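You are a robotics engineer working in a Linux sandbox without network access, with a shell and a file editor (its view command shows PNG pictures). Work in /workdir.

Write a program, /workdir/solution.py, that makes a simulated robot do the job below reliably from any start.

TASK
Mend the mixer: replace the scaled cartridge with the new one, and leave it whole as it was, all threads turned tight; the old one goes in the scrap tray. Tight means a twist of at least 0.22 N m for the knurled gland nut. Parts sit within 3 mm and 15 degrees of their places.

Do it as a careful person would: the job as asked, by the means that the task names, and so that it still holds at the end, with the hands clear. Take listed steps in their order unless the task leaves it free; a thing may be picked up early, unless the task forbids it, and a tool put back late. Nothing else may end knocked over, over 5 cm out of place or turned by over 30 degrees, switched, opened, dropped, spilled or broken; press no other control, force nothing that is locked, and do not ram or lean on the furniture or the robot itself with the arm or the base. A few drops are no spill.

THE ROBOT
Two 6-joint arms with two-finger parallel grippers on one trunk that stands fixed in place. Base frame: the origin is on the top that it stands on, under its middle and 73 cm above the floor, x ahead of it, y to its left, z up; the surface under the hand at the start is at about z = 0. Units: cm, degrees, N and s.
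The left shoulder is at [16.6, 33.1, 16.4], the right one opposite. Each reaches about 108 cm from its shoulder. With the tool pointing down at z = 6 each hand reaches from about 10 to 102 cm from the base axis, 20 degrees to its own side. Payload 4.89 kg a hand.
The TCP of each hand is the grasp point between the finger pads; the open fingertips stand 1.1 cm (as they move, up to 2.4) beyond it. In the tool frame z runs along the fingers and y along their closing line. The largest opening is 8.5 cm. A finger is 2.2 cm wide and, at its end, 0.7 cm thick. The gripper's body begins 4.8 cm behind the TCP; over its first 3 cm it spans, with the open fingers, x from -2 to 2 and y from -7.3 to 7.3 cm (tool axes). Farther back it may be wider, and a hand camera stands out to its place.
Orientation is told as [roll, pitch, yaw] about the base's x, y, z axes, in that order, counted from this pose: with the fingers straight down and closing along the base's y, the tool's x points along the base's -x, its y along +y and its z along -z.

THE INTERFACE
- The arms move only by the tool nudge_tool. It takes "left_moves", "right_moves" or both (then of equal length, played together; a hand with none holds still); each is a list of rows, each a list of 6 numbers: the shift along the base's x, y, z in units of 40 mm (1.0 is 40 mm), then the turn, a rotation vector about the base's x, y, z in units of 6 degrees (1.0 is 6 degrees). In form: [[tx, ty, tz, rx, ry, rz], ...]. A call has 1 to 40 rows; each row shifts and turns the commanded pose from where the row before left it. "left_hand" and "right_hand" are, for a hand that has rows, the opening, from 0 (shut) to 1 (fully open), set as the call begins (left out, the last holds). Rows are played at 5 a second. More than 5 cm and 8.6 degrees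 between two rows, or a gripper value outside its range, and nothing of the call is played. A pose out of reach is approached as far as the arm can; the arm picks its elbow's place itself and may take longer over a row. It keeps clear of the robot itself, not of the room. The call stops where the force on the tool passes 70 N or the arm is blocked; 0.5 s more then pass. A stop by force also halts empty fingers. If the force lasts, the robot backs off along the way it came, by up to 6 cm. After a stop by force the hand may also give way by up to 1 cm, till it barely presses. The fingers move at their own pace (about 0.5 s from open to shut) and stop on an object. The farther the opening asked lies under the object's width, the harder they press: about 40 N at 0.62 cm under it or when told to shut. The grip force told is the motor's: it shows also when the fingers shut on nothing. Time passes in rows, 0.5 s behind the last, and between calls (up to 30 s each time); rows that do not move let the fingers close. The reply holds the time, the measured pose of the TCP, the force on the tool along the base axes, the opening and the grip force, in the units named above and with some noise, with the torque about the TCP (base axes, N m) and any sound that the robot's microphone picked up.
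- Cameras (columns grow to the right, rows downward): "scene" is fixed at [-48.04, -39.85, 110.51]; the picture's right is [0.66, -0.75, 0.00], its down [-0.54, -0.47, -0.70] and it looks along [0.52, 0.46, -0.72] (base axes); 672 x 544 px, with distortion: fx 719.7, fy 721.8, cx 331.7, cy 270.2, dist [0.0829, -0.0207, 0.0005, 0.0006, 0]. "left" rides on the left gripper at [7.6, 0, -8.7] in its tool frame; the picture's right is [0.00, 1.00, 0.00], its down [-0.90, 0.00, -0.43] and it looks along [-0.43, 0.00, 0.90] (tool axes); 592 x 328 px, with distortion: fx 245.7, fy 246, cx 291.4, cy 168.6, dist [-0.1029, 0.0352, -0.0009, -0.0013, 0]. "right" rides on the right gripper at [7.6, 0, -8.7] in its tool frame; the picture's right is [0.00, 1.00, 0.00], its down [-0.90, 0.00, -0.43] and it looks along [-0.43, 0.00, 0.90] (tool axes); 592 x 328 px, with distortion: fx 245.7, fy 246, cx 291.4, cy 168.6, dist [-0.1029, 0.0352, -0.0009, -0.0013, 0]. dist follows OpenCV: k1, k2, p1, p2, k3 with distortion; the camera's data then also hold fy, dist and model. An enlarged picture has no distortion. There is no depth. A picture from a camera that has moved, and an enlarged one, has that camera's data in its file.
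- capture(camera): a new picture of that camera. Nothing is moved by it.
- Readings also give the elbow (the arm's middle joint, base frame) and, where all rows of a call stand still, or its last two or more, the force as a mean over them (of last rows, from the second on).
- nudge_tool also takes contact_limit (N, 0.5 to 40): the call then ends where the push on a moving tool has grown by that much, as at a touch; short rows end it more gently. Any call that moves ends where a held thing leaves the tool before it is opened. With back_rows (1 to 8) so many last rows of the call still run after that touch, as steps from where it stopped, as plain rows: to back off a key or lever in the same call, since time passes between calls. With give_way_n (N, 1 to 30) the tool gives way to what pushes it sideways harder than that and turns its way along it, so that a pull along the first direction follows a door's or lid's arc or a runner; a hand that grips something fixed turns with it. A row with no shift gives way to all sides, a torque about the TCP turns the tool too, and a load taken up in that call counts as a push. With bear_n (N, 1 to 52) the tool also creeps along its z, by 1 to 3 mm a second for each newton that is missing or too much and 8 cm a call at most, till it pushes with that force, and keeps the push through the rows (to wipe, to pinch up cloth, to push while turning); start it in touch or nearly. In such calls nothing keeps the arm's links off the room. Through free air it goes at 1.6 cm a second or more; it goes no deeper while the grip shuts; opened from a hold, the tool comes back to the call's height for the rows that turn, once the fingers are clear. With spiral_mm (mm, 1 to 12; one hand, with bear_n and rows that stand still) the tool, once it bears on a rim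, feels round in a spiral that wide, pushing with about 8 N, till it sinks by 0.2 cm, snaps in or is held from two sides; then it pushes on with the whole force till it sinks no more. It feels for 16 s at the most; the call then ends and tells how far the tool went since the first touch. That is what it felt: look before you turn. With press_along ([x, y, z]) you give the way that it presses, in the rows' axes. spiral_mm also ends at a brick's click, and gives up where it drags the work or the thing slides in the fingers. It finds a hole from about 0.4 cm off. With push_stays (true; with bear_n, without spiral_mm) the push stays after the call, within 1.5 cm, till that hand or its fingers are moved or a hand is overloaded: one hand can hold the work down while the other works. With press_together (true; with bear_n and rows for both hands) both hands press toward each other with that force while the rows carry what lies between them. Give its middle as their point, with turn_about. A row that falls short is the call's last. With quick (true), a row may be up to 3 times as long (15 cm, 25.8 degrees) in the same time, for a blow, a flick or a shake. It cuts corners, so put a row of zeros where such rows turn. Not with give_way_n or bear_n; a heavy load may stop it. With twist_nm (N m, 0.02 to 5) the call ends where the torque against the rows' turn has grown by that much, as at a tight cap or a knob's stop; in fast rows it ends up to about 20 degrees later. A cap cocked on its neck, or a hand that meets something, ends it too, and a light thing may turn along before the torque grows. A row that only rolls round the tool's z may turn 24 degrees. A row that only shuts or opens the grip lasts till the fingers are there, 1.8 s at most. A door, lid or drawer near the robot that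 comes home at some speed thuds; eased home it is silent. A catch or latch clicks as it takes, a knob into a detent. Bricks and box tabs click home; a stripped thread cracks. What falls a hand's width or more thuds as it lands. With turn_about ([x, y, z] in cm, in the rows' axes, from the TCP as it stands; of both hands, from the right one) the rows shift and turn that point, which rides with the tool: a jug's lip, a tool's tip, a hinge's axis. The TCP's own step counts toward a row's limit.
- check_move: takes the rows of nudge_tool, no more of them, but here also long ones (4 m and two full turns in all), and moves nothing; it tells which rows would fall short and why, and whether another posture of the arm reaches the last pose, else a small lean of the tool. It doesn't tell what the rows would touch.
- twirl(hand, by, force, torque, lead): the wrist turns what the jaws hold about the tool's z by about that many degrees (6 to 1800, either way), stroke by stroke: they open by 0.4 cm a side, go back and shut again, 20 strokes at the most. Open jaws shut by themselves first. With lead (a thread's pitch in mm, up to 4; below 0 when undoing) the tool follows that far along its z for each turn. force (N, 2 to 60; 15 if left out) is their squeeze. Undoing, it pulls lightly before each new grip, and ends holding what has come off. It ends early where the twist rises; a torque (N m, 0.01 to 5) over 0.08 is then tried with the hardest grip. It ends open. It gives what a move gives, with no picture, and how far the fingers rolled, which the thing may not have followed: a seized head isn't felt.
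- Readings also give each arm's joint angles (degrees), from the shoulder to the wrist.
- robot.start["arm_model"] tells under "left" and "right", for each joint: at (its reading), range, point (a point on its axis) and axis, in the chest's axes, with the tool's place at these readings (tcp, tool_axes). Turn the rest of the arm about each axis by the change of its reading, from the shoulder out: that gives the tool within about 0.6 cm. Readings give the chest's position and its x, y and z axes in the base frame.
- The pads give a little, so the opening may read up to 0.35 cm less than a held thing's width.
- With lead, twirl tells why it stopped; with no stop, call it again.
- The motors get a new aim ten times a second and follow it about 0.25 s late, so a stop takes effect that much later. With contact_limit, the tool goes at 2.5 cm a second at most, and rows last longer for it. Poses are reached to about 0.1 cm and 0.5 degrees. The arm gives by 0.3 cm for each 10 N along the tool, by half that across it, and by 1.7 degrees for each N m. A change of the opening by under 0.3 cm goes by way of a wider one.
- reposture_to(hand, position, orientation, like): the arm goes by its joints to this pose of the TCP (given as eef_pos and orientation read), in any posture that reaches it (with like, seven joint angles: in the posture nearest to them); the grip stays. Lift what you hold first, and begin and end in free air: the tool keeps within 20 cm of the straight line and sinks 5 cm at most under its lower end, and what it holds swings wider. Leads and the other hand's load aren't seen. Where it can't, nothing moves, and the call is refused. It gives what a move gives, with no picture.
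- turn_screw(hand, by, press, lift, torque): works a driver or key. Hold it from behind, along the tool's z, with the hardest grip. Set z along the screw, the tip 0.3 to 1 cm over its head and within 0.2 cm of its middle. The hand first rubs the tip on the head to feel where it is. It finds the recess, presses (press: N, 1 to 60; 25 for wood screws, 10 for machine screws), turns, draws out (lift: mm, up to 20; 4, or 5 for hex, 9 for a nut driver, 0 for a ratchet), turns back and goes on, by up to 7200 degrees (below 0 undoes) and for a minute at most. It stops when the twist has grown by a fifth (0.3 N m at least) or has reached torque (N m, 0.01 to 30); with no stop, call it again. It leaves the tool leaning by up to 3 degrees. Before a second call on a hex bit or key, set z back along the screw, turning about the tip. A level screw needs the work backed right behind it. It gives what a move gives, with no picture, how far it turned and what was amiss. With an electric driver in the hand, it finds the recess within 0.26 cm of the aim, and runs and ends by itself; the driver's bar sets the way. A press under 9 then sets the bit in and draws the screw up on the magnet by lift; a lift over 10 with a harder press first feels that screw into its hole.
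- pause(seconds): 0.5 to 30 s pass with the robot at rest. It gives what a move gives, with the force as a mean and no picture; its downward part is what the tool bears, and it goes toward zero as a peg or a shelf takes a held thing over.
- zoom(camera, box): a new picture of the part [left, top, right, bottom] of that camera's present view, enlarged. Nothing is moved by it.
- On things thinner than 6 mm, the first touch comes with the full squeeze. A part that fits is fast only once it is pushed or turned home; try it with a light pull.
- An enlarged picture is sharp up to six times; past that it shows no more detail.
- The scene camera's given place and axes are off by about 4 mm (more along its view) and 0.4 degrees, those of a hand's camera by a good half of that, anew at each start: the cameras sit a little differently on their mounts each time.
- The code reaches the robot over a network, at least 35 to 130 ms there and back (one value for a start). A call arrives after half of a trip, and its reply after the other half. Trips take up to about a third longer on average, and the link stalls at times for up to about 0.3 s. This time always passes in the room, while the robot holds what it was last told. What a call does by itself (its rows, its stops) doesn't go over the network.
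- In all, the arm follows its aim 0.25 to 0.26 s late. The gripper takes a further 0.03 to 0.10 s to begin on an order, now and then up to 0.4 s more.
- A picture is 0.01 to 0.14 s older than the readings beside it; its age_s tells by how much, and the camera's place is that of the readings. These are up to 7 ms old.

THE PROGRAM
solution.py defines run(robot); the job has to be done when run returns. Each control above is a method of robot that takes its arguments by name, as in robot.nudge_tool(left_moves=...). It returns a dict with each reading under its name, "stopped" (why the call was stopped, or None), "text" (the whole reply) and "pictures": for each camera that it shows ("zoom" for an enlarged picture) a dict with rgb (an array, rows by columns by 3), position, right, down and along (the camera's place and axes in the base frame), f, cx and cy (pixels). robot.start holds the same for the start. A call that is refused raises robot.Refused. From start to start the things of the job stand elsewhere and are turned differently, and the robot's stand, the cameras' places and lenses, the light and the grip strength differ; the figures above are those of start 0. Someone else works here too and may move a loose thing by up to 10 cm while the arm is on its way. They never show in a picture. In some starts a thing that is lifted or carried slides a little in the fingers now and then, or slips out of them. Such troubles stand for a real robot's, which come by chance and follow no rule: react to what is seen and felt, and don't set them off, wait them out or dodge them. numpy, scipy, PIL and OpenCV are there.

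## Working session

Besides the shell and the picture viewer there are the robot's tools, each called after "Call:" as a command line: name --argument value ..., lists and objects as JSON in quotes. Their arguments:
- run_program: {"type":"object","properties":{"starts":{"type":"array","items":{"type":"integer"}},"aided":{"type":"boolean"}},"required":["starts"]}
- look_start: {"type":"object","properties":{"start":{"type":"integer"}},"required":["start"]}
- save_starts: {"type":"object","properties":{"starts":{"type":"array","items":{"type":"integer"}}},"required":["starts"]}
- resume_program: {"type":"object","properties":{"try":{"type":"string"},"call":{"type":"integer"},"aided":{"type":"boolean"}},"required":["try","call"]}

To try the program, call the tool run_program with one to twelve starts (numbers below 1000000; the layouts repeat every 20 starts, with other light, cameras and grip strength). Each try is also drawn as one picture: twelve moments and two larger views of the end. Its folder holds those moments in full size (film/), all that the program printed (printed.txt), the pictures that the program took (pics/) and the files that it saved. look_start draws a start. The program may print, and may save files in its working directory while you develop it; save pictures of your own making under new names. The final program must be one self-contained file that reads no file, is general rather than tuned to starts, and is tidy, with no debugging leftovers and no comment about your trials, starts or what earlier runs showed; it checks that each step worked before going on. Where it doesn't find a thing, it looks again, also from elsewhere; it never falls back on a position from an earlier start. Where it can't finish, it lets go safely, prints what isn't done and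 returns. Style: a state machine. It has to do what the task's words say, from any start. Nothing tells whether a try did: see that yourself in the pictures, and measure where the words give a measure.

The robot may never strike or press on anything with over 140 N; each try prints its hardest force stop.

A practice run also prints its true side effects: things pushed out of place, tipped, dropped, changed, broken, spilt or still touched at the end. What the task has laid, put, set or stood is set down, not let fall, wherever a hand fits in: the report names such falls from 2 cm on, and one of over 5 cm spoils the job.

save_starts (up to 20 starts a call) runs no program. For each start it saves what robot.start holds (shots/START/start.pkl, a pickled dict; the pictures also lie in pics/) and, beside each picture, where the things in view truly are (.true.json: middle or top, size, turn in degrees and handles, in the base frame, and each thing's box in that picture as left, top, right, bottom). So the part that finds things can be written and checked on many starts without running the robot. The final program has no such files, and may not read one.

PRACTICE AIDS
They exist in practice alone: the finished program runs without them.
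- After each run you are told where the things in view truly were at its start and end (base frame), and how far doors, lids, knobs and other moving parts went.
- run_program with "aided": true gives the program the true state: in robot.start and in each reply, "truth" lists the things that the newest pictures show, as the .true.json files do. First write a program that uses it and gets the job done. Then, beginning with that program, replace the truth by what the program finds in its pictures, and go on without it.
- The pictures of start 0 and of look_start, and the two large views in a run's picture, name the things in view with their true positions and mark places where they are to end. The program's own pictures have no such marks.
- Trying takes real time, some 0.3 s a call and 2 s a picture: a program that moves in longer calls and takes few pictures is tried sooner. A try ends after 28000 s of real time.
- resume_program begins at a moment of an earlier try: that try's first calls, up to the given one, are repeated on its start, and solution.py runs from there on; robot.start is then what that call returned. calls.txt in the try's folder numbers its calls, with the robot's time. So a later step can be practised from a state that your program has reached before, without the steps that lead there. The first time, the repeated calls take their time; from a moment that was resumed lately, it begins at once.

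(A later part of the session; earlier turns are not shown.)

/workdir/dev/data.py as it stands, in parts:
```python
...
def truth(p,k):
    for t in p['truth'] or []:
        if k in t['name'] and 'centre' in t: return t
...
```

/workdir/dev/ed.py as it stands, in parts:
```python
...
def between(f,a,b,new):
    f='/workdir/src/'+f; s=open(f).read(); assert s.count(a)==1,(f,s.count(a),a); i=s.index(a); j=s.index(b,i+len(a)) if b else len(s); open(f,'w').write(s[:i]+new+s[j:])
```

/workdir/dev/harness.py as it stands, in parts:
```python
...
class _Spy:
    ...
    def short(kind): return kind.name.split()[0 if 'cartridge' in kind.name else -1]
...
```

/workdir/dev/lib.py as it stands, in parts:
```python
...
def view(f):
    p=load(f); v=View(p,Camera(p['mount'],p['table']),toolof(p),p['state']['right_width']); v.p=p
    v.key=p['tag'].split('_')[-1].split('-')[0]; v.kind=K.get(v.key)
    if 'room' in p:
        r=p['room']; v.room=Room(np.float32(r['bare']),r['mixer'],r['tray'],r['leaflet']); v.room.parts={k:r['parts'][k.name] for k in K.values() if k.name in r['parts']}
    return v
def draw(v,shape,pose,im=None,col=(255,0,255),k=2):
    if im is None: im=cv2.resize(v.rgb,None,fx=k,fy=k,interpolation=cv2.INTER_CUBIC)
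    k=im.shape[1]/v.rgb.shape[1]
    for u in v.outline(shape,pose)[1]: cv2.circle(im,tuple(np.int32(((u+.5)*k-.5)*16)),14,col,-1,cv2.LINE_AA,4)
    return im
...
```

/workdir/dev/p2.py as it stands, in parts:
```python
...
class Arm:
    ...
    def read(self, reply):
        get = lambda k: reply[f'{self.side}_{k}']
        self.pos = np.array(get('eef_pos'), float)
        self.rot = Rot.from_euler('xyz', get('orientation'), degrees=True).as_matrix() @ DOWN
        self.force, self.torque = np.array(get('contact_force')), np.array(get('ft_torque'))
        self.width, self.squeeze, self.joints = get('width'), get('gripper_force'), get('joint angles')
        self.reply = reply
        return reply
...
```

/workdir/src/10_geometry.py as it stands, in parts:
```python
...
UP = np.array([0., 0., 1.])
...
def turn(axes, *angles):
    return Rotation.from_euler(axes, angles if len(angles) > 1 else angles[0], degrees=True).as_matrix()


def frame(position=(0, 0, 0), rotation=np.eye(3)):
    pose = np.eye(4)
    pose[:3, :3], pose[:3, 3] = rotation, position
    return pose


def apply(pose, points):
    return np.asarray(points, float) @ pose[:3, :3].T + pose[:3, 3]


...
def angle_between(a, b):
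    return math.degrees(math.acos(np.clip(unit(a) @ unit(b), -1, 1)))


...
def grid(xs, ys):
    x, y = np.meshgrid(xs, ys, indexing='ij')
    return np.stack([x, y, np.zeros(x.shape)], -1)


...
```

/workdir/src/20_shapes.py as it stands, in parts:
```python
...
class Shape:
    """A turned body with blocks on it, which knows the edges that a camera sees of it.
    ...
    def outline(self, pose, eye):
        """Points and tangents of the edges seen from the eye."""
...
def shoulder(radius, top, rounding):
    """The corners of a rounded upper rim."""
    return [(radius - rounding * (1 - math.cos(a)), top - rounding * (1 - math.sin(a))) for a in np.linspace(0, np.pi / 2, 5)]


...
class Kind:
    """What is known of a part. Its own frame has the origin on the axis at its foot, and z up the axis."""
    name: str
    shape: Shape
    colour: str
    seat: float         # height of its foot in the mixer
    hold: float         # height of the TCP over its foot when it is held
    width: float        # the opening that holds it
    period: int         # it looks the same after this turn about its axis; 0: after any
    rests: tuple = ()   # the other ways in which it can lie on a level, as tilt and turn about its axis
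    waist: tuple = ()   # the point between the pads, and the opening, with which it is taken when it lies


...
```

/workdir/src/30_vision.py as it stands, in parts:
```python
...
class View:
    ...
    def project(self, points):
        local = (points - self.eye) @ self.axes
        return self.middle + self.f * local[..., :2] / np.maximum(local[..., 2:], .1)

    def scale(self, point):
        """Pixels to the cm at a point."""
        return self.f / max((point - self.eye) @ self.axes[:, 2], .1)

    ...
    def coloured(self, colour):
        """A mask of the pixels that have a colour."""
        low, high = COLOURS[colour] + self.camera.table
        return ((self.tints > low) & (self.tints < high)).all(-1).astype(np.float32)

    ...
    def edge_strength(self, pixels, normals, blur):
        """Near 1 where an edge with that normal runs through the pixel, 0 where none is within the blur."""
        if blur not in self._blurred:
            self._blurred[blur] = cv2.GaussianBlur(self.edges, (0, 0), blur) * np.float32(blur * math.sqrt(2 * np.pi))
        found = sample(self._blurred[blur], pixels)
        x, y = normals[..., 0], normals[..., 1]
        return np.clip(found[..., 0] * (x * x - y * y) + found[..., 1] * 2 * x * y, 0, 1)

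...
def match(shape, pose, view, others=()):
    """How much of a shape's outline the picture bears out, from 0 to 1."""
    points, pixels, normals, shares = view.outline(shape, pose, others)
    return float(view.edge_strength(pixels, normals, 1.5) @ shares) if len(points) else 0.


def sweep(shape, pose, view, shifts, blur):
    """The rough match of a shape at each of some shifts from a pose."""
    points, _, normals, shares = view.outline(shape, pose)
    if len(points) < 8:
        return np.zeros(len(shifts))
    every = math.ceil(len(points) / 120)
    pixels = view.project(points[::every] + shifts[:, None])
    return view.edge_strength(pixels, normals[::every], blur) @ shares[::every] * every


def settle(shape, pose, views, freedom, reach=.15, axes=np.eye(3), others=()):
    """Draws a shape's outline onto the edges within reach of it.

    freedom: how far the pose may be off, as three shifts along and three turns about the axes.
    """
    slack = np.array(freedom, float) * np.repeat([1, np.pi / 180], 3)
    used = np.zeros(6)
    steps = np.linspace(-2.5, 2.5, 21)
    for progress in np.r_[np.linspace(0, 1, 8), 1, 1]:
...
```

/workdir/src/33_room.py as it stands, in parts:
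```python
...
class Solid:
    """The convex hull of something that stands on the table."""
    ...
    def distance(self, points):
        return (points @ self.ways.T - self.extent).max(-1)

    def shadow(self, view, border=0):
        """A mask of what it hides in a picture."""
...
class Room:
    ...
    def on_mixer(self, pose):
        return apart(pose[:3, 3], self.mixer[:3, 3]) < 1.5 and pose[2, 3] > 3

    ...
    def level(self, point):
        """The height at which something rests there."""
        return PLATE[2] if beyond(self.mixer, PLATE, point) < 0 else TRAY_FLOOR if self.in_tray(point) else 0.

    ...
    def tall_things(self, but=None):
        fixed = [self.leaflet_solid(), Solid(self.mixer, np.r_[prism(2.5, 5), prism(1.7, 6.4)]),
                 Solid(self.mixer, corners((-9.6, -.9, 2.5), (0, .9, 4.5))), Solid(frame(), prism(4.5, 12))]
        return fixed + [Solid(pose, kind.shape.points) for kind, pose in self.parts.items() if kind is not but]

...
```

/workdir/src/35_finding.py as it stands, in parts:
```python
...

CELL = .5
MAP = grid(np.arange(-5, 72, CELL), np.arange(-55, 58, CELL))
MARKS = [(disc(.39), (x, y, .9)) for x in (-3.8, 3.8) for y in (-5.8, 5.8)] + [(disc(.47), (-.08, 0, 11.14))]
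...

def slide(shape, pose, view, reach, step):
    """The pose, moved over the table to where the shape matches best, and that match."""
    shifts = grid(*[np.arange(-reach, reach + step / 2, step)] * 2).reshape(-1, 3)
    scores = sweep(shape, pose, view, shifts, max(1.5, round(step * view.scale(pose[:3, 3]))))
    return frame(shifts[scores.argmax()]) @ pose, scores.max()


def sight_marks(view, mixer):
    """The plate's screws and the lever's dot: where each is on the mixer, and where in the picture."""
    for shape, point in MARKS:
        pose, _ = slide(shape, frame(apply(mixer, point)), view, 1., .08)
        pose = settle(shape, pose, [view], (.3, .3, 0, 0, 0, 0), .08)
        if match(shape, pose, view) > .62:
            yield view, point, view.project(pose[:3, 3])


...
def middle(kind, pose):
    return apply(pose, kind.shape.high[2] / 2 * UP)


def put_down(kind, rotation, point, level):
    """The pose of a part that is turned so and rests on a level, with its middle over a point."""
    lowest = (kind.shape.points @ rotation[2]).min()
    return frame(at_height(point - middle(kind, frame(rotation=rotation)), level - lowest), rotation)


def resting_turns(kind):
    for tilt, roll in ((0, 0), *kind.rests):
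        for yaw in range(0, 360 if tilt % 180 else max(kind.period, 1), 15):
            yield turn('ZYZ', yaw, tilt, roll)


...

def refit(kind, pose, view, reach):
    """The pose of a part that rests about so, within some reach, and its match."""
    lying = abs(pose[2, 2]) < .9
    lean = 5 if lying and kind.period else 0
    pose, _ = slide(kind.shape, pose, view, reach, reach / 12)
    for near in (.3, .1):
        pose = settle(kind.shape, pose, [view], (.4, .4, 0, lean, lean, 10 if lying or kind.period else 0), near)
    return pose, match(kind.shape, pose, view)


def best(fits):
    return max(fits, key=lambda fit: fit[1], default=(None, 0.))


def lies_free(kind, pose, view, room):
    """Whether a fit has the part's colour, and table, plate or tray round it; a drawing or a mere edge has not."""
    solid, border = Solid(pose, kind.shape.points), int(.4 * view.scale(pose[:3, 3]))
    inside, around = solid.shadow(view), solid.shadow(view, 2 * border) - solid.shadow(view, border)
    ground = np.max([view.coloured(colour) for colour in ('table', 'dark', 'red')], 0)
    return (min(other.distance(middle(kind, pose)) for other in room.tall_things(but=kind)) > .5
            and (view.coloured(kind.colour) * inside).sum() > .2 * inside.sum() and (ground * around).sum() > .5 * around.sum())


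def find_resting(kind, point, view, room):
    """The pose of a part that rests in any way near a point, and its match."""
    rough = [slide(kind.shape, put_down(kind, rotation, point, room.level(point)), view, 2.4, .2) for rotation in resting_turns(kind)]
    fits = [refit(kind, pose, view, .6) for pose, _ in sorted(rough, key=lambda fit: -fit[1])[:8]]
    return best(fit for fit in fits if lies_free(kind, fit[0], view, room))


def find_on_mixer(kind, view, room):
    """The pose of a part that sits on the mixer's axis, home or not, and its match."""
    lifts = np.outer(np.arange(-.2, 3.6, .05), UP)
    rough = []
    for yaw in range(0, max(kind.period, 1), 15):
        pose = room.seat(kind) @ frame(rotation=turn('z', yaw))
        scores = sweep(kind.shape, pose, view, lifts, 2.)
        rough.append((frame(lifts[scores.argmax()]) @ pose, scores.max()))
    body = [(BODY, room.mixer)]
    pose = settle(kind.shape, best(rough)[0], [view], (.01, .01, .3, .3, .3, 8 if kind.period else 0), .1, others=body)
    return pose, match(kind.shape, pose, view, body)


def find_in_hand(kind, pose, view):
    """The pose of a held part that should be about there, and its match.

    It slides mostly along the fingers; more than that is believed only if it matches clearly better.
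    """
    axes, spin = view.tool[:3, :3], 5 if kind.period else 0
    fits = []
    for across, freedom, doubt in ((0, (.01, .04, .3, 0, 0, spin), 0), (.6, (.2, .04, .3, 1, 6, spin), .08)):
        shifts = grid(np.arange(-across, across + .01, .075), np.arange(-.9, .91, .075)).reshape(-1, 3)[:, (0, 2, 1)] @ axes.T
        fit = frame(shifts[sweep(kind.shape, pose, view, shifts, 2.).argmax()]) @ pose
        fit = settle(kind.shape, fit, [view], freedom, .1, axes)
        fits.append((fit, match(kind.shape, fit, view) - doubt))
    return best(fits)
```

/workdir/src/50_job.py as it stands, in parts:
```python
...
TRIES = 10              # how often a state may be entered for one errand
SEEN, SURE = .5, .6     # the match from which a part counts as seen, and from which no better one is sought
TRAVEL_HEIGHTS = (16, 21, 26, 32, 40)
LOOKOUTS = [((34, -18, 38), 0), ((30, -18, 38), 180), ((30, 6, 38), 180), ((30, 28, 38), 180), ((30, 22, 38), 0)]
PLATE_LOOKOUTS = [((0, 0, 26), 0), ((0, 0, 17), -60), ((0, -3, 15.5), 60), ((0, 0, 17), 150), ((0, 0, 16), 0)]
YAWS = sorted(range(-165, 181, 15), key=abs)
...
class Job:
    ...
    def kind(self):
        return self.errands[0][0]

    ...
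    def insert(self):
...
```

```bash
cd /workdir; cp -r src /tmp/src_bak2; python3 - <<'E'
import sys; sys.path.insert(0,'dev'); from ed import *
between('20_shapes.py',"    rests: tuple = ()",None,'''    rests: tuple        # the other ways in which it can lie on a level, as tilt and turn about its axis
    grips: tuple        # how it is taken when it lies: the point between the pads, their line (None: across) and the opening


BODY = Shape([(1.27, .8), (2.4, .8), (2.4, 5), (1.6, 5), (1.6, 6.3), (1.27, 6.3)])
CARTRIDGE = Shape([(0, 0), (1.24, 0), (1.24, 3.17), (.77, 3.17), (.77, 5.05), (0, 5.05)],
                  [((0, 0, 5.7), (.56, .85, 1.4)), ((0, 0, 1.81), (.49, 3.08, .58))])
NEW = Kind('new cartridge', CARTRIDGE, 'blue', seat=4., hold=5.9, width=1.6, period=180,
           rests=((90, 0), (90, 45), (90, -45), (105, 0)), grips=(((0, 0, 4.6), None, 1.6), ((0, 0, 1.2), None, 2.75)))
OLD = replace(NEW, name='scaled cartridge', colour='cream')
RING = Kind('pressure ring', Shape([(.85, 0), (1.48, 0), (1.48, .76), (.85, .76)]),
            'pale', seat=7.2, hold=2.45, width=2.9, period=0, rests=((90, 0),), grips=(((0, 0, .38), None, 2.9),))
NUT = Kind('gland nut', Shape([(1.7, 0), (2.03, 0), (2.03, 2.85), (1.89, 2.99), (.89, 2.99), (.89, 2.72), (1.7, 2.72)]),
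           'brass', seat=5.4, hold=3.05, width=4.05, period=0, rests=((90, 0), (180, 0)), grips=(((0, 0, 1.6), None, 4.05),))
DOME = Kind('dome', Shape([(2.13, 0), (2.39, 0), *shoulder(2.39, 3.9, .56), (.94, 3.9), (.94, 3.6), (1.7, 3.6), (2.13, 3.1)]),
            'pale', seat=5., hold=3.5, width=4.7, period=0, rests=NUT.rests, grips=(((0, 0, 1.9), None, 4.7),))
LEVER = Kind('lever', Shape([(0, 0), (1.29, 0), *shoulder(1.29, 2.11, .17), (0, 2.11)],
                            [((-3.1, 0, 1.65), (4.1, 1.4, .4))], [(.47, 2.14)]),
             'pale', seat=9., hold=2.55, width=2.6, period=360, rests=((90, 97), (90, -97), (180, 0), (90, 0)),
             grips=(((0, 0, 1.55), (0, 1, 0), 2.6), ((-1.93, 0, 1.55), (1, 0, 0), 6.45), ((-1.93, 0, 1.05), (1, 0, 0), 6.45)))


''')
sub('33_room.py',"< 1.5 and pose[2, 3] > 3","< 2.5 and pose[2, 3] > 3.4")
sub('35_finding.py',"CELL = .5\n","""SEEN, SURE = .5, .6     # the match from which a part counts as seen, and from which no better one is sought
DOUBT = .08             # by how much an unusual pose has to match better than a usual one
CELL = .5
""")
sub('50_job.py',"SEEN, SURE = .5, .6     # the match from which a part counts as seen, and from which no better one is sought\n","")
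between('35_finding.py','def refit(','def find_in_hand(','''def best(fits):
    return max(fits, key=lambda fit: fit[1], default=(None, 0.))


def refit(kind, pose, view, reach):
    """The pose of a part that rests about so within some reach, or propped up by something, and its match."""
    lying = abs(pose[2, 2]) < .9
    lean, spin = 5 if lying and kind.period else 0, 10 if lying or kind.period else 0
    pose, _ = slide(kind.shape, pose, view, reach, reach / 12)
    fits = []
    for freedom, doubt in (((.4, .4, 0, lean, lean, spin), 0), ((.4, .4, .3, 10, 10, spin), DOUBT)):
        for near in (.3, .1):
            pose = settle(kind.shape, pose, [view], freedom, near)
        fits.append((pose, match(kind.shape, pose, view) - doubt))
    return best(fits)


def has_colour(kind, pose, view):
    inside = Solid(pose, kind.shape.points).shadow(view)
    return (view.coloured(kind.colour) * inside).sum() > .2 * inside.sum()


def lies_free(kind, pose, view, room):
    """Whether a fit has the part's colour, and table, plate or tray round it; a drawing or a mere edge has not."""
    solid, border = Solid(pose, kind.shape.points), int(.4 * view.scale(pose[:3, 3]))
    around = solid.shadow(view, 2 * border) - solid.shadow(view, border)
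    ground = np.max([view.coloured(colour) for colour in ('table', 'dark', 'red')], 0)
    gap = min(other.distance(middle(kind, pose)) for other in room.tall_things(but=kind))
    return gap > .5 and has_colour(kind, pose, view) and (ground * around).sum() > .5 * around.sum()


def find_resting(kind, point, view, room):
    """The pose of a part that rests in any way near a point, and its match."""
    rough = [slide(kind.shape, put_down(kind, rotation, point, room.level(point)), view, 2.4, .2) for rotation in resting_turns(kind)]
    fits = [refit(kind, pose, view, .6) for pose, _ in sorted(rough, key=lambda fit: -fit[1])[:8]]
    return best(fit for fit in fits if lies_free(kind, fit[0], view, room))


def find_on_mixer(kind, view, room):
    """The pose of a part that sits on the mixer, home or not, and its match."""
    lifts, body = np.outer(np.arange(-.2, 3.6, .05), UP), [(BODY, room.mixer)]
    rough = [shift(kind.shape, room.seat(kind) @ frame(rotation=turn('z', yaw)), view, lifts, 2.)
             for yaw in range(0, max(kind.period, 1), 15)]
    pose = settle(kind.shape, best(rough)[0], [view], (.01, .01, .3, .3, .3, 8 if kind.period else 0), .1, others=body)
    fits = [(pose, match(kind.shape, pose, view, body))]
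    if fits[0][1] < SURE:
        fits += [fit for fit in cocked_fits(kind, pose[:3, :3], view, room) if room.on_mixer(fit[0]) and has_colour(kind, fit[0], view)]
    return best(fits)


def cocked_fits(kind, rotation, view, room):
    """Poses in which a part may hang aslant on the mixer, and their matches."""
    seat, body = room.seat(kind)[:3, 3], [(BODY, room.mixer)]
    shifts = np.concatenate([grid(*[np.arange(-1.6, 1.7, .2)] * 2).reshape(-1, 3) + lift * UP for lift in (1, 2, 3, 4)])
    leans = [turn('ZYZ', way, tilt, -way) for tilt in (10, 25, 40) for way in range(0, 360, 30)]
    rough = [shift(kind.shape, frame(seat, lean @ rotation), view, shifts, .15 * view.scale(seat)) for lean in leans]
    for pose, _ in sorted(rough, key=lambda fit: -fit[1])[:5]:
        for near in (.3, .1):
            pose = settle(kind.shape, pose, [view], (.4, .4, .6, 10, 10, 10 if kind.period else 0), near, others=body)
        if pose[2, 3] > kind.seat + .4:
            yield pose, match(kind.shape, pose, view, body) - DOUBT


''')
between('35_finding.py','def slide(','def sight_marks(','''def slide(shape, pose, view, reach, step):
    """The pose, moved over the table to where the shape matches best, and that match."""
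    shifts = grid(*[np.arange(-reach, reach + step / 2, step)] * 2).reshape(-1, 3)
    return shift(shape, pose, view, shifts, step * view.scale(pose[:3, 3]))


''')
between('30_vision.py','def sweep(','def settle(','''def shift(shape, pose, view, shifts, blur):
    """The pose, moved by the one of some shifts at which the shape matches best, and that rough match."""
    points, _, normals, shares = view.outline(shape, pose)
    if len(points) < 8:
        return pose, 0.
    every = math.ceil(len(points) / 120)
    pixels = view.project(points[::every] + shifts[:, None])
    scores = view.edge_strength(pixels, normals[::every], max(1.5, round(blur))) @ shares[::every] * every
    return frame(shifts[scores.argmax()]) @ pose, scores.max()


''')
sub('35_finding.py',"""        fit = frame(shifts[sweep(kind.shape, pose, view, shifts, 2.).argmax()]) @ pose
        fit = settle(kind.shape, fit, [view], freedom, .1, axes)
""","""        fit = settle(kind.shape, shift(kind.shape, pose, view, shifts, 2.)[0], [view], freedom, .1, axes)
""")
sub('35_finding.py',"(.2, .04, .3, 1, 6, spin), .08))","(.2, .04, .3, 1, 6, spin), DOUBT))")
E
cd dev; cat > t6.py <<'E'
from lib import *
import time,re
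ims=[];names=[]
def test(f,show=False):
    v=view(f); t0=time.time(); pose,s=find_on_mixer(v.kind,v,v.room); t=truth(v.p,v.key)
    c=apply(pose,(v.kind.shape.low+v.kind.shape.high)/2)
    print(short(f),'%.2f'%s,'tilt %.0f'%angle_between(pose[:3,2],UP),pose[:3,3],(c-t['centre'],t['tilt']) if t else None,'%.1fs'%(time.time()-t0))
    if show: ims.append(draw(v,v.kind.shape,pose,k=1)); names.append(short(f))
for run in sorted(glob.glob('/workdir/runs/02[23]_*')):
    L=open(run+'/log.txt').read().split('\n'); n=0
    for a,b in zip(L,L[1:]):
        if 'find_on_mixer' in b and float(b.split()[3])<.58 and n<7:
            n+=1; test(glob.glob(run+'/%03d_*.pkl'%int(a.split()[0]))[0])
E
python3 t6.py
```

```text
022:13/203_search_new-mix 0.27 tilt 0 [33.99  9.98  4.55] (array([-8.31, -3.91,  6.55]), 90) 2.0s
022:2/469_search_lever-mix 0.35 tilt 41 [32.37 20.55 14.5 ] (array([ 8.3 , 24.42, 13.56]), 90) 1.5s
022:4/229_check_new-mix 0.56 tilt 0 [28.99 10.02  3.91] (array([-0.01, -0.07, -0.09]), 0) 2.0s
022:8/141_approach_ring-tab 0.57 tilt 0 [28.98 20.01  7.19] (array([-0.02,  0.01, -0.03]), 0) 1.2s
022:8/158_search_ring-tab 0.59 tilt 21 [28.44 19.72 10.33] (array([-0.66, -0.48,  3.08]), 0) 1.3s
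022:8/161_approach_ring-tab 0.56 tilt 0 [28.98 20.02  7.18] (array([-0.02, -0.08, -0.04]), 0) 1.4s
022:8/163_approach_ring-tab 0.55 tilt 0 [28.98 20.03  7.17] (array([-0.02, -0.07, -0.05]), 0) 1.3s
023:42/208_approach_ring-tab 0.52 tilt 0 [33.99 20.01  7.22] (array([-0.01, -0.09, -0.  ]), 0) 1.3s
023:42/210_approach_ring-tab 0.49 tilt 0 [33.99 20.03  7.09] (array([-0.01, -0.07, -0.13]), 0) 1.2s
023:45/256_search_ring-mix 0.59 tilt 46 [34.26  5.08  9.63] (array([-0.1 ,  0.17,  0.99]), 28) 1.3s
023:47/086_search_dome-tab 0.73 tilt 38 [34.06 19.7   7.89] (array([0.04, 0.  , 0.03]), 39) 1.5s
023:47/093_search_dome-tab 0.71 tilt 38 [34.08 19.67  7.94] (array([ 0.08, -0.03,  0.07]), 39) 1.3s
023:48/356_search_lever-mix 0.28 tilt 29 [28.72 20.35 11.4 ] (array([18.82, -8.87, 11.91]), 0) 1.2s
023:48/362_search_lever-mix 0.36 tilt 28 [29.13 18.8   9.47] (array([17.77, -8.73,  9.36]), 0) 1.4s
023:50/052_approach_lever-tab 0.57 tilt 0 [23.99 15.01  8.94] (array([0.06, 0.03, 0.01]), 2) 1.3s
023:50/219_search_new-mix 0.31 tilt 0 [24.01 14.98  3.58] (array([  3.6 , -11.41,   5.48]), 90) 1.5s
023:52/204_search_new-mix 0.21 tilt 0 [33.99 14.99  3.91] (array([-6.11, -1.81,  5.61]), 86) 1.7s
023:54/402_search_lever-mix 0.27 tilt 20 [29.15 10.63 10.2 ] (array([16.12, 10.48,  9.59]), 180) 1.6s
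023:54/409_search_lever-mix 0.30 tilt 24 [29.8  10.65  9.61] (array([14.66, 11.91,  8.92]), 180) 1.6s
023:59/281_search_ring-mix 0.77 tilt 19 [34.05 20.18  8.79] (array([-0.07,  0.04,  0.25]), 23) 1.5s
023:59/286_search_ring-mix 0.72 tilt 23 [34.   19.98  8.48] (array([-0.06,  0.02, -0.07]), 23) 1.3s
023:59/318_approach_ring-mix 0.72 tilt 22 [34.05 19.97  8.58] (array([-0.  ,  0.  ,  0.03]), 23) 1.2s
023:59/320_approach_ring-mix 0.70 tilt 24 [34.04 19.96  8.57] (array([-0.02,  0.  ,  0.02]), 23) 1.1s
023:59/330_search_ring-mix 0.71 tilt 23 [34.04 19.99  8.53] (array([-0.01,  0.03, -0.02]), 23) 1.1s
023:59/360_approach_ring-mix 0.72 tilt 24 [34.15 20.19  8.62] (array([-0.  ,  0.05,  0.06]), 23) 1.2s
023:59/362_approach_ring-mix 0.70 tilt 22 [34.04 19.97  8.55] (array([-0.02, -0.01,  0.  ]), 23) 1.4s
```

```bash
cd /workdir; ls; ls src dev; wc -l src/*.py; cat src/00*.py src/10*.py src/20*.py
```

```text
dev
pics
runs
shots
solution.py
src
start0
dev:
ba.py
base.py
build.sh
cal1.pkl
cam.py
data.py
drop.py
e1.py
e10.py
e11.py
e12.py
e2.py
e3.py
e4.py
e5.py
e6.py
e7.py
e8.py
e9.py
ed.py
fits.pkl
geo1.py
geo2.py
harness.py
lib.py
mont.py
mounts.pkl
p1.py
p2.py
probe.py
sh.py
slides.py
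t3.py
t4.py
t5.py
t6.py
t_cal.py
t_cls.py
t_col.py
t_find.py
t_halo.py
t_halo2.py
t_hand.py
t_mix.py
t_on.py
t_sur.py
tints.pkl
tune.py

src:
10_geometry.py
20_shapes.py
30_vision.py
33_room.py
35_finding.py
40_arm.py
50_job.py
   83 src/10_geometry.py
  116 src/20_shapes.py
  171 src/30_vision.py
   72 src/33_room.py
  198 src/35_finding.py
  188 src/40_arm.py
  506 src/50_job.py
 1334 total
"""Mend the mixer: strip it, change its cartridge and build it up again.

Lengths are in cm, angles in degrees, poses are 4 x 4 matrices in the base frame.
"""
import itertools
import math
import re
from collections import Counter
from dataclasses import dataclass, replace
from enum import Enum
from functools import cached_property

import cv2
import numpy as np
from scipy.optimize import least_squares
from scipy.spatial.transform import Rotation

UP = np.array([0., 0., 1.])


# ---------------------------------------------------------------- geometry

def turn(axes, *angles):
    return Rotation.from_euler(axes, angles if len(angles) > 1 else angles[0], degrees=True).as_matrix()


def frame(position=(0, 0, 0), rotation=np.eye(3)):
    pose = np.eye(4)
    pose[:3, :3], pose[:3, 3] = rotation, position
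    return pose


def apply(pose, points):
    return np.asarray(points, float) @ pose[:3, :3].T + pose[:3, 3]


def inverse(pose):
    return np.linalg.inv(pose)


def unit(vectors):
    vectors = np.asarray(vectors, float)
    return vectors / (np.linalg.norm(vectors, axis=-1, keepdims=True) + 1e-12)


def wrap(angle, period=360.):
    return (angle + period / 2) % period - period / 2


def bearing(vector):
    return math.degrees(math.atan2(vector[1], vector[0]))


def towards(angle):
    return np.array([math.cos(math.radians(angle)), math.sin(math.radians(angle)), 0.])


def angle_between(a, b):
    return math.degrees(math.acos(np.clip(unit(a) @ unit(b), -1, 1)))


def at_height(point, z):
    return np.array([point[0], point[1], z], float)


def apart(a, b):
    """Distance between two points as seen from above."""
    return math.hypot(a[0] - b[0], a[1] - b[1])


def grid(xs, ys):
    x, y = np.meshgrid(xs, ys, indexing='ij')
    return np.stack([x, y, np.zeros(x.shape)], -1)


def corners(low, high):
    return np.array(list(itertools.product(*zip(low, high))), float)


def prism(radius, top):
    return np.array([radius * towards(angle) + z * UP for angle in range(0, 360, 30) for z in (0, top)])


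# ---------------------------------------------------------------- shapes

class Shape:
    """A turned body with blocks on it, which knows the edges that a camera sees of it.

    profile: (radius, height) corners, anticlockwise; blocks: (middle, size) pairs;
    marks: (radius, height) of circles painted on faces that look up.
    """
    CELL, FACETS, SPACING = .02, 60, .15

    def __init__(self, profile=(), blocks=(), marks=()):
        self.profile = np.array(profile, float).reshape(-1, 2)
        self.blocks = [(np.array(middle, float), np.array(size, float) / 2) for middle, size in blocks]
        edges = [*self._turned_edges(), *self._block_edges(), *(self._circle(mark, (0, 1), (0, 1), True) for mark in marks)]
        self.points, self.tangents, self.left, self.right, self.sharp = (np.concatenate(column) for column in zip(*edges))
        self.low, self.high = self.points.min(0), self.points.max(0)
        self.section = np.zeros((600, 200), np.uint8)
        if len(self.profile):
            cv2.fillPoly(self.section, [np.int32(self.profile / self.CELL + (0, 10))], 1)
            self.section = cv2.erode(self.section, np.ones((5, 5)))

    def _revolve(self, vector, shift=0.):
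        angles = (np.arange(self.FACETS) + shift) * 2 * np.pi / self.FACETS
        return np.c_[vector[0] * np.cos(angles), vector[0] * np.sin(angles), np.full(self.FACETS, vector[1])]

    def _circle(self, corner, left, right, sharp):
        along = self._revolve(corner, .5) - self._revolve(corner, -.5)
        return self._revolve(corner), along, self._revolve(left), self._revolve(right), np.full(self.FACETS, sharp)

    def _turned_edges(self):
        sides = np.roll(self.profile, -1, 0) - self.profile
        normals = unit(sides[:, ::-1] * (1, -1))
        for i, (corner, side, normal) in enumerate(zip(self.profile, sides, normals)):
            if corner[0] > 0:
                yield self._circle(corner, normals[i - 1], normal, normals[i - 1] @ normal < .75)
            if abs(normal[0]) > .5 and corner[0] > 0:
                count = math.ceil(np.linalg.norm(side) / self.SPACING)
                for k in range(count):
                    yield (self._revolve(corner + side * (k + .5) / count), self._revolve(side / count),
                           self._revolve(normal, -.5), self._revolve(normal, .5), np.zeros(self.FACETS, bool))

    def _block_edges(self):
        for middle, half in self.blocks:
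            for a, b, c in (np.roll(np.eye(3), k, 0) for k in range(3)):
                count = int(np.clip(2 * (half @ a) / self.SPACING, 2, 40))
                steps = (2 * np.arange(count)[:, None] + 1) / count - 1
                for left, right in ((b, c), (b, -c), (-b, c), (-b, -c)):
                    yield (middle + half * (steps * a + left + right),
                           *(np.tile(v, (count, 1)) for v in (2 * half * a / count, left, right)), np.ones(count, bool))

    def holds(self, points):
        rows = np.clip(points[..., 2] / self.CELL + 10, 0, len(self.section) - 1).astype(int)
        columns = np.minimum(np.hypot(points[..., 0], points[..., 1]) / self.CELL, self.section.shape[1] - 1).astype(int)
        inside = self.section[rows, columns] > 0
        for middle, half in self.blocks:
            inside |= (np.abs(points - middle) < half - 2 * self.CELL).all(-1)
        return inside

    def hides(self, pose, points, eye, depth=6.):
        """Which points have this shape within some depth before them, as seen from the eye."""
        local = inverse(pose)
        points, eye = apply(local, points), apply(local, eye)
        steps = depth * np.linspace(0, 1, 36)[:, None] ** 1.6
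        return self.holds(points[:, None] + steps * unit(eye - points)[:, None]).any(1)

    def outline(self, pose, eye):
        """Points and tangents of the edges seen from the eye."""
        sight = apply(inverse(pose), eye) - self.points
        left, right = (sight * self.left).sum(1) > 0, (sight * self.right).sum(1) > 0
        chosen = (left != right) | (self.sharp & left)
        points, tangents = apply(pose, self.points[chosen]), self.tangents[chosen] @ pose[:3, :3].T
        seen = ~self.hides(pose, points, eye)
        return points[seen], tangents[seen]


def shoulder(radius, top, rounding):
    """The corners of a rounded upper rim."""
    return [(radius - rounding * (1 - math.cos(a)), top - rounding * (1 - math.sin(a))) for a in np.linspace(0, np.pi / 2, 5)]


def disc(radius):
    return Shape(marks=[(radius, 0)])


@dataclass(frozen=True)
class Kind:
    """What is known of a part. Its own frame has the origin on the axis at its foot, and z up the axis."""
    name: str
    shape: Shape
    colour: str
    seat: float         # height of its foot in the mixer
    hold: float         # height of the TCP over its foot when it is held
    width: float        # the opening that holds it
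    period: int         # it looks the same after this turn about its axis; 0: after any
    rests: tuple        # the other ways in which it can lie on a level, as tilt and turn about its axis
    grips: tuple        # how it is taken when it lies: the point between the pads, their line (None: across) and the opening


BODY = Shape([(1.27, .8), (2.4, .8), (2.4, 5), (1.6, 5), (1.6, 6.3), (1.27, 6.3)])
CARTRIDGE = Shape([(0, 0), (1.24, 0), (1.24, 3.17), (.77, 3.17), (.77, 5.05), (0, 5.05)],
                  [((0, 0, 5.7), (.56, .85, 1.4)), ((0, 0, 1.81), (.49, 3.08, .58))])
NEW = Kind('new cartridge', CARTRIDGE, 'blue', seat=4., hold=5.9, width=1.6, period=180,
           rests=((90, 0), (90, 45), (90, -45), (105, 0)), grips=(((0, 0, 4.6), None, 1.6), ((0, 0, 1.2), None, 2.75)))
OLD = replace(NEW, name='scaled cartridge', colour='cream')
RING = Kind('pressure ring', Shape([(.85, 0), (1.48, 0), (1.48, .76), (.85, .76)]),
            'pale', seat=7.2, hold=2.45, width=2.9, period=0, rests=((90, 0),), grips=(((0, 0, .38), None, 2.9),))
NUT = Kind('gland nut', Shape([(1.7, 0), (2.03, 0), (2.03, 2.85), (1.89, 2.99), (.89, 2.99), (.89, 2.72), (1.7, 2.72)]),
           'brass', seat=5.4, hold=3.05, width=4.05, period=0, rests=((90, 0), (180, 0)), grips=(((0, 0, 1.6), None, 4.05),))
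DOME = Kind('dome', Shape([(2.13, 0), (2.39, 0), *shoulder(2.39, 3.9, .56), (.94, 3.9), (.94, 3.6), (1.7, 3.6), (2.13, 3.1)]),
            'pale', seat=5., hold=3.5, width=4.7, period=0, rests=NUT.rests, grips=(((0, 0, 1.9), None, 4.7),))
LEVER = Kind('lever', Shape([(0, 0), (1.29, 0), *shoulder(1.29, 2.11, .17), (0, 2.11)],
                            [((-3.1, 0, 1.65), (4.1, 1.4, .4))], [(.47, 2.14)]),
             'pale', seat=9., hold=2.55, width=2.6, period=360, rests=((90, 97), (90, -97), (180, 0), (90, 0)),
             grips=(((0, 0, 1.55), (0, 1, 0), 2.6), ((-1.93, 0, 1.55), (1, 0, 0), 6.45), ((-1.93, 0, 1.05), (1, 0, 0), 6.45)))

cat: 'src/00*.py': No such file or directory
```

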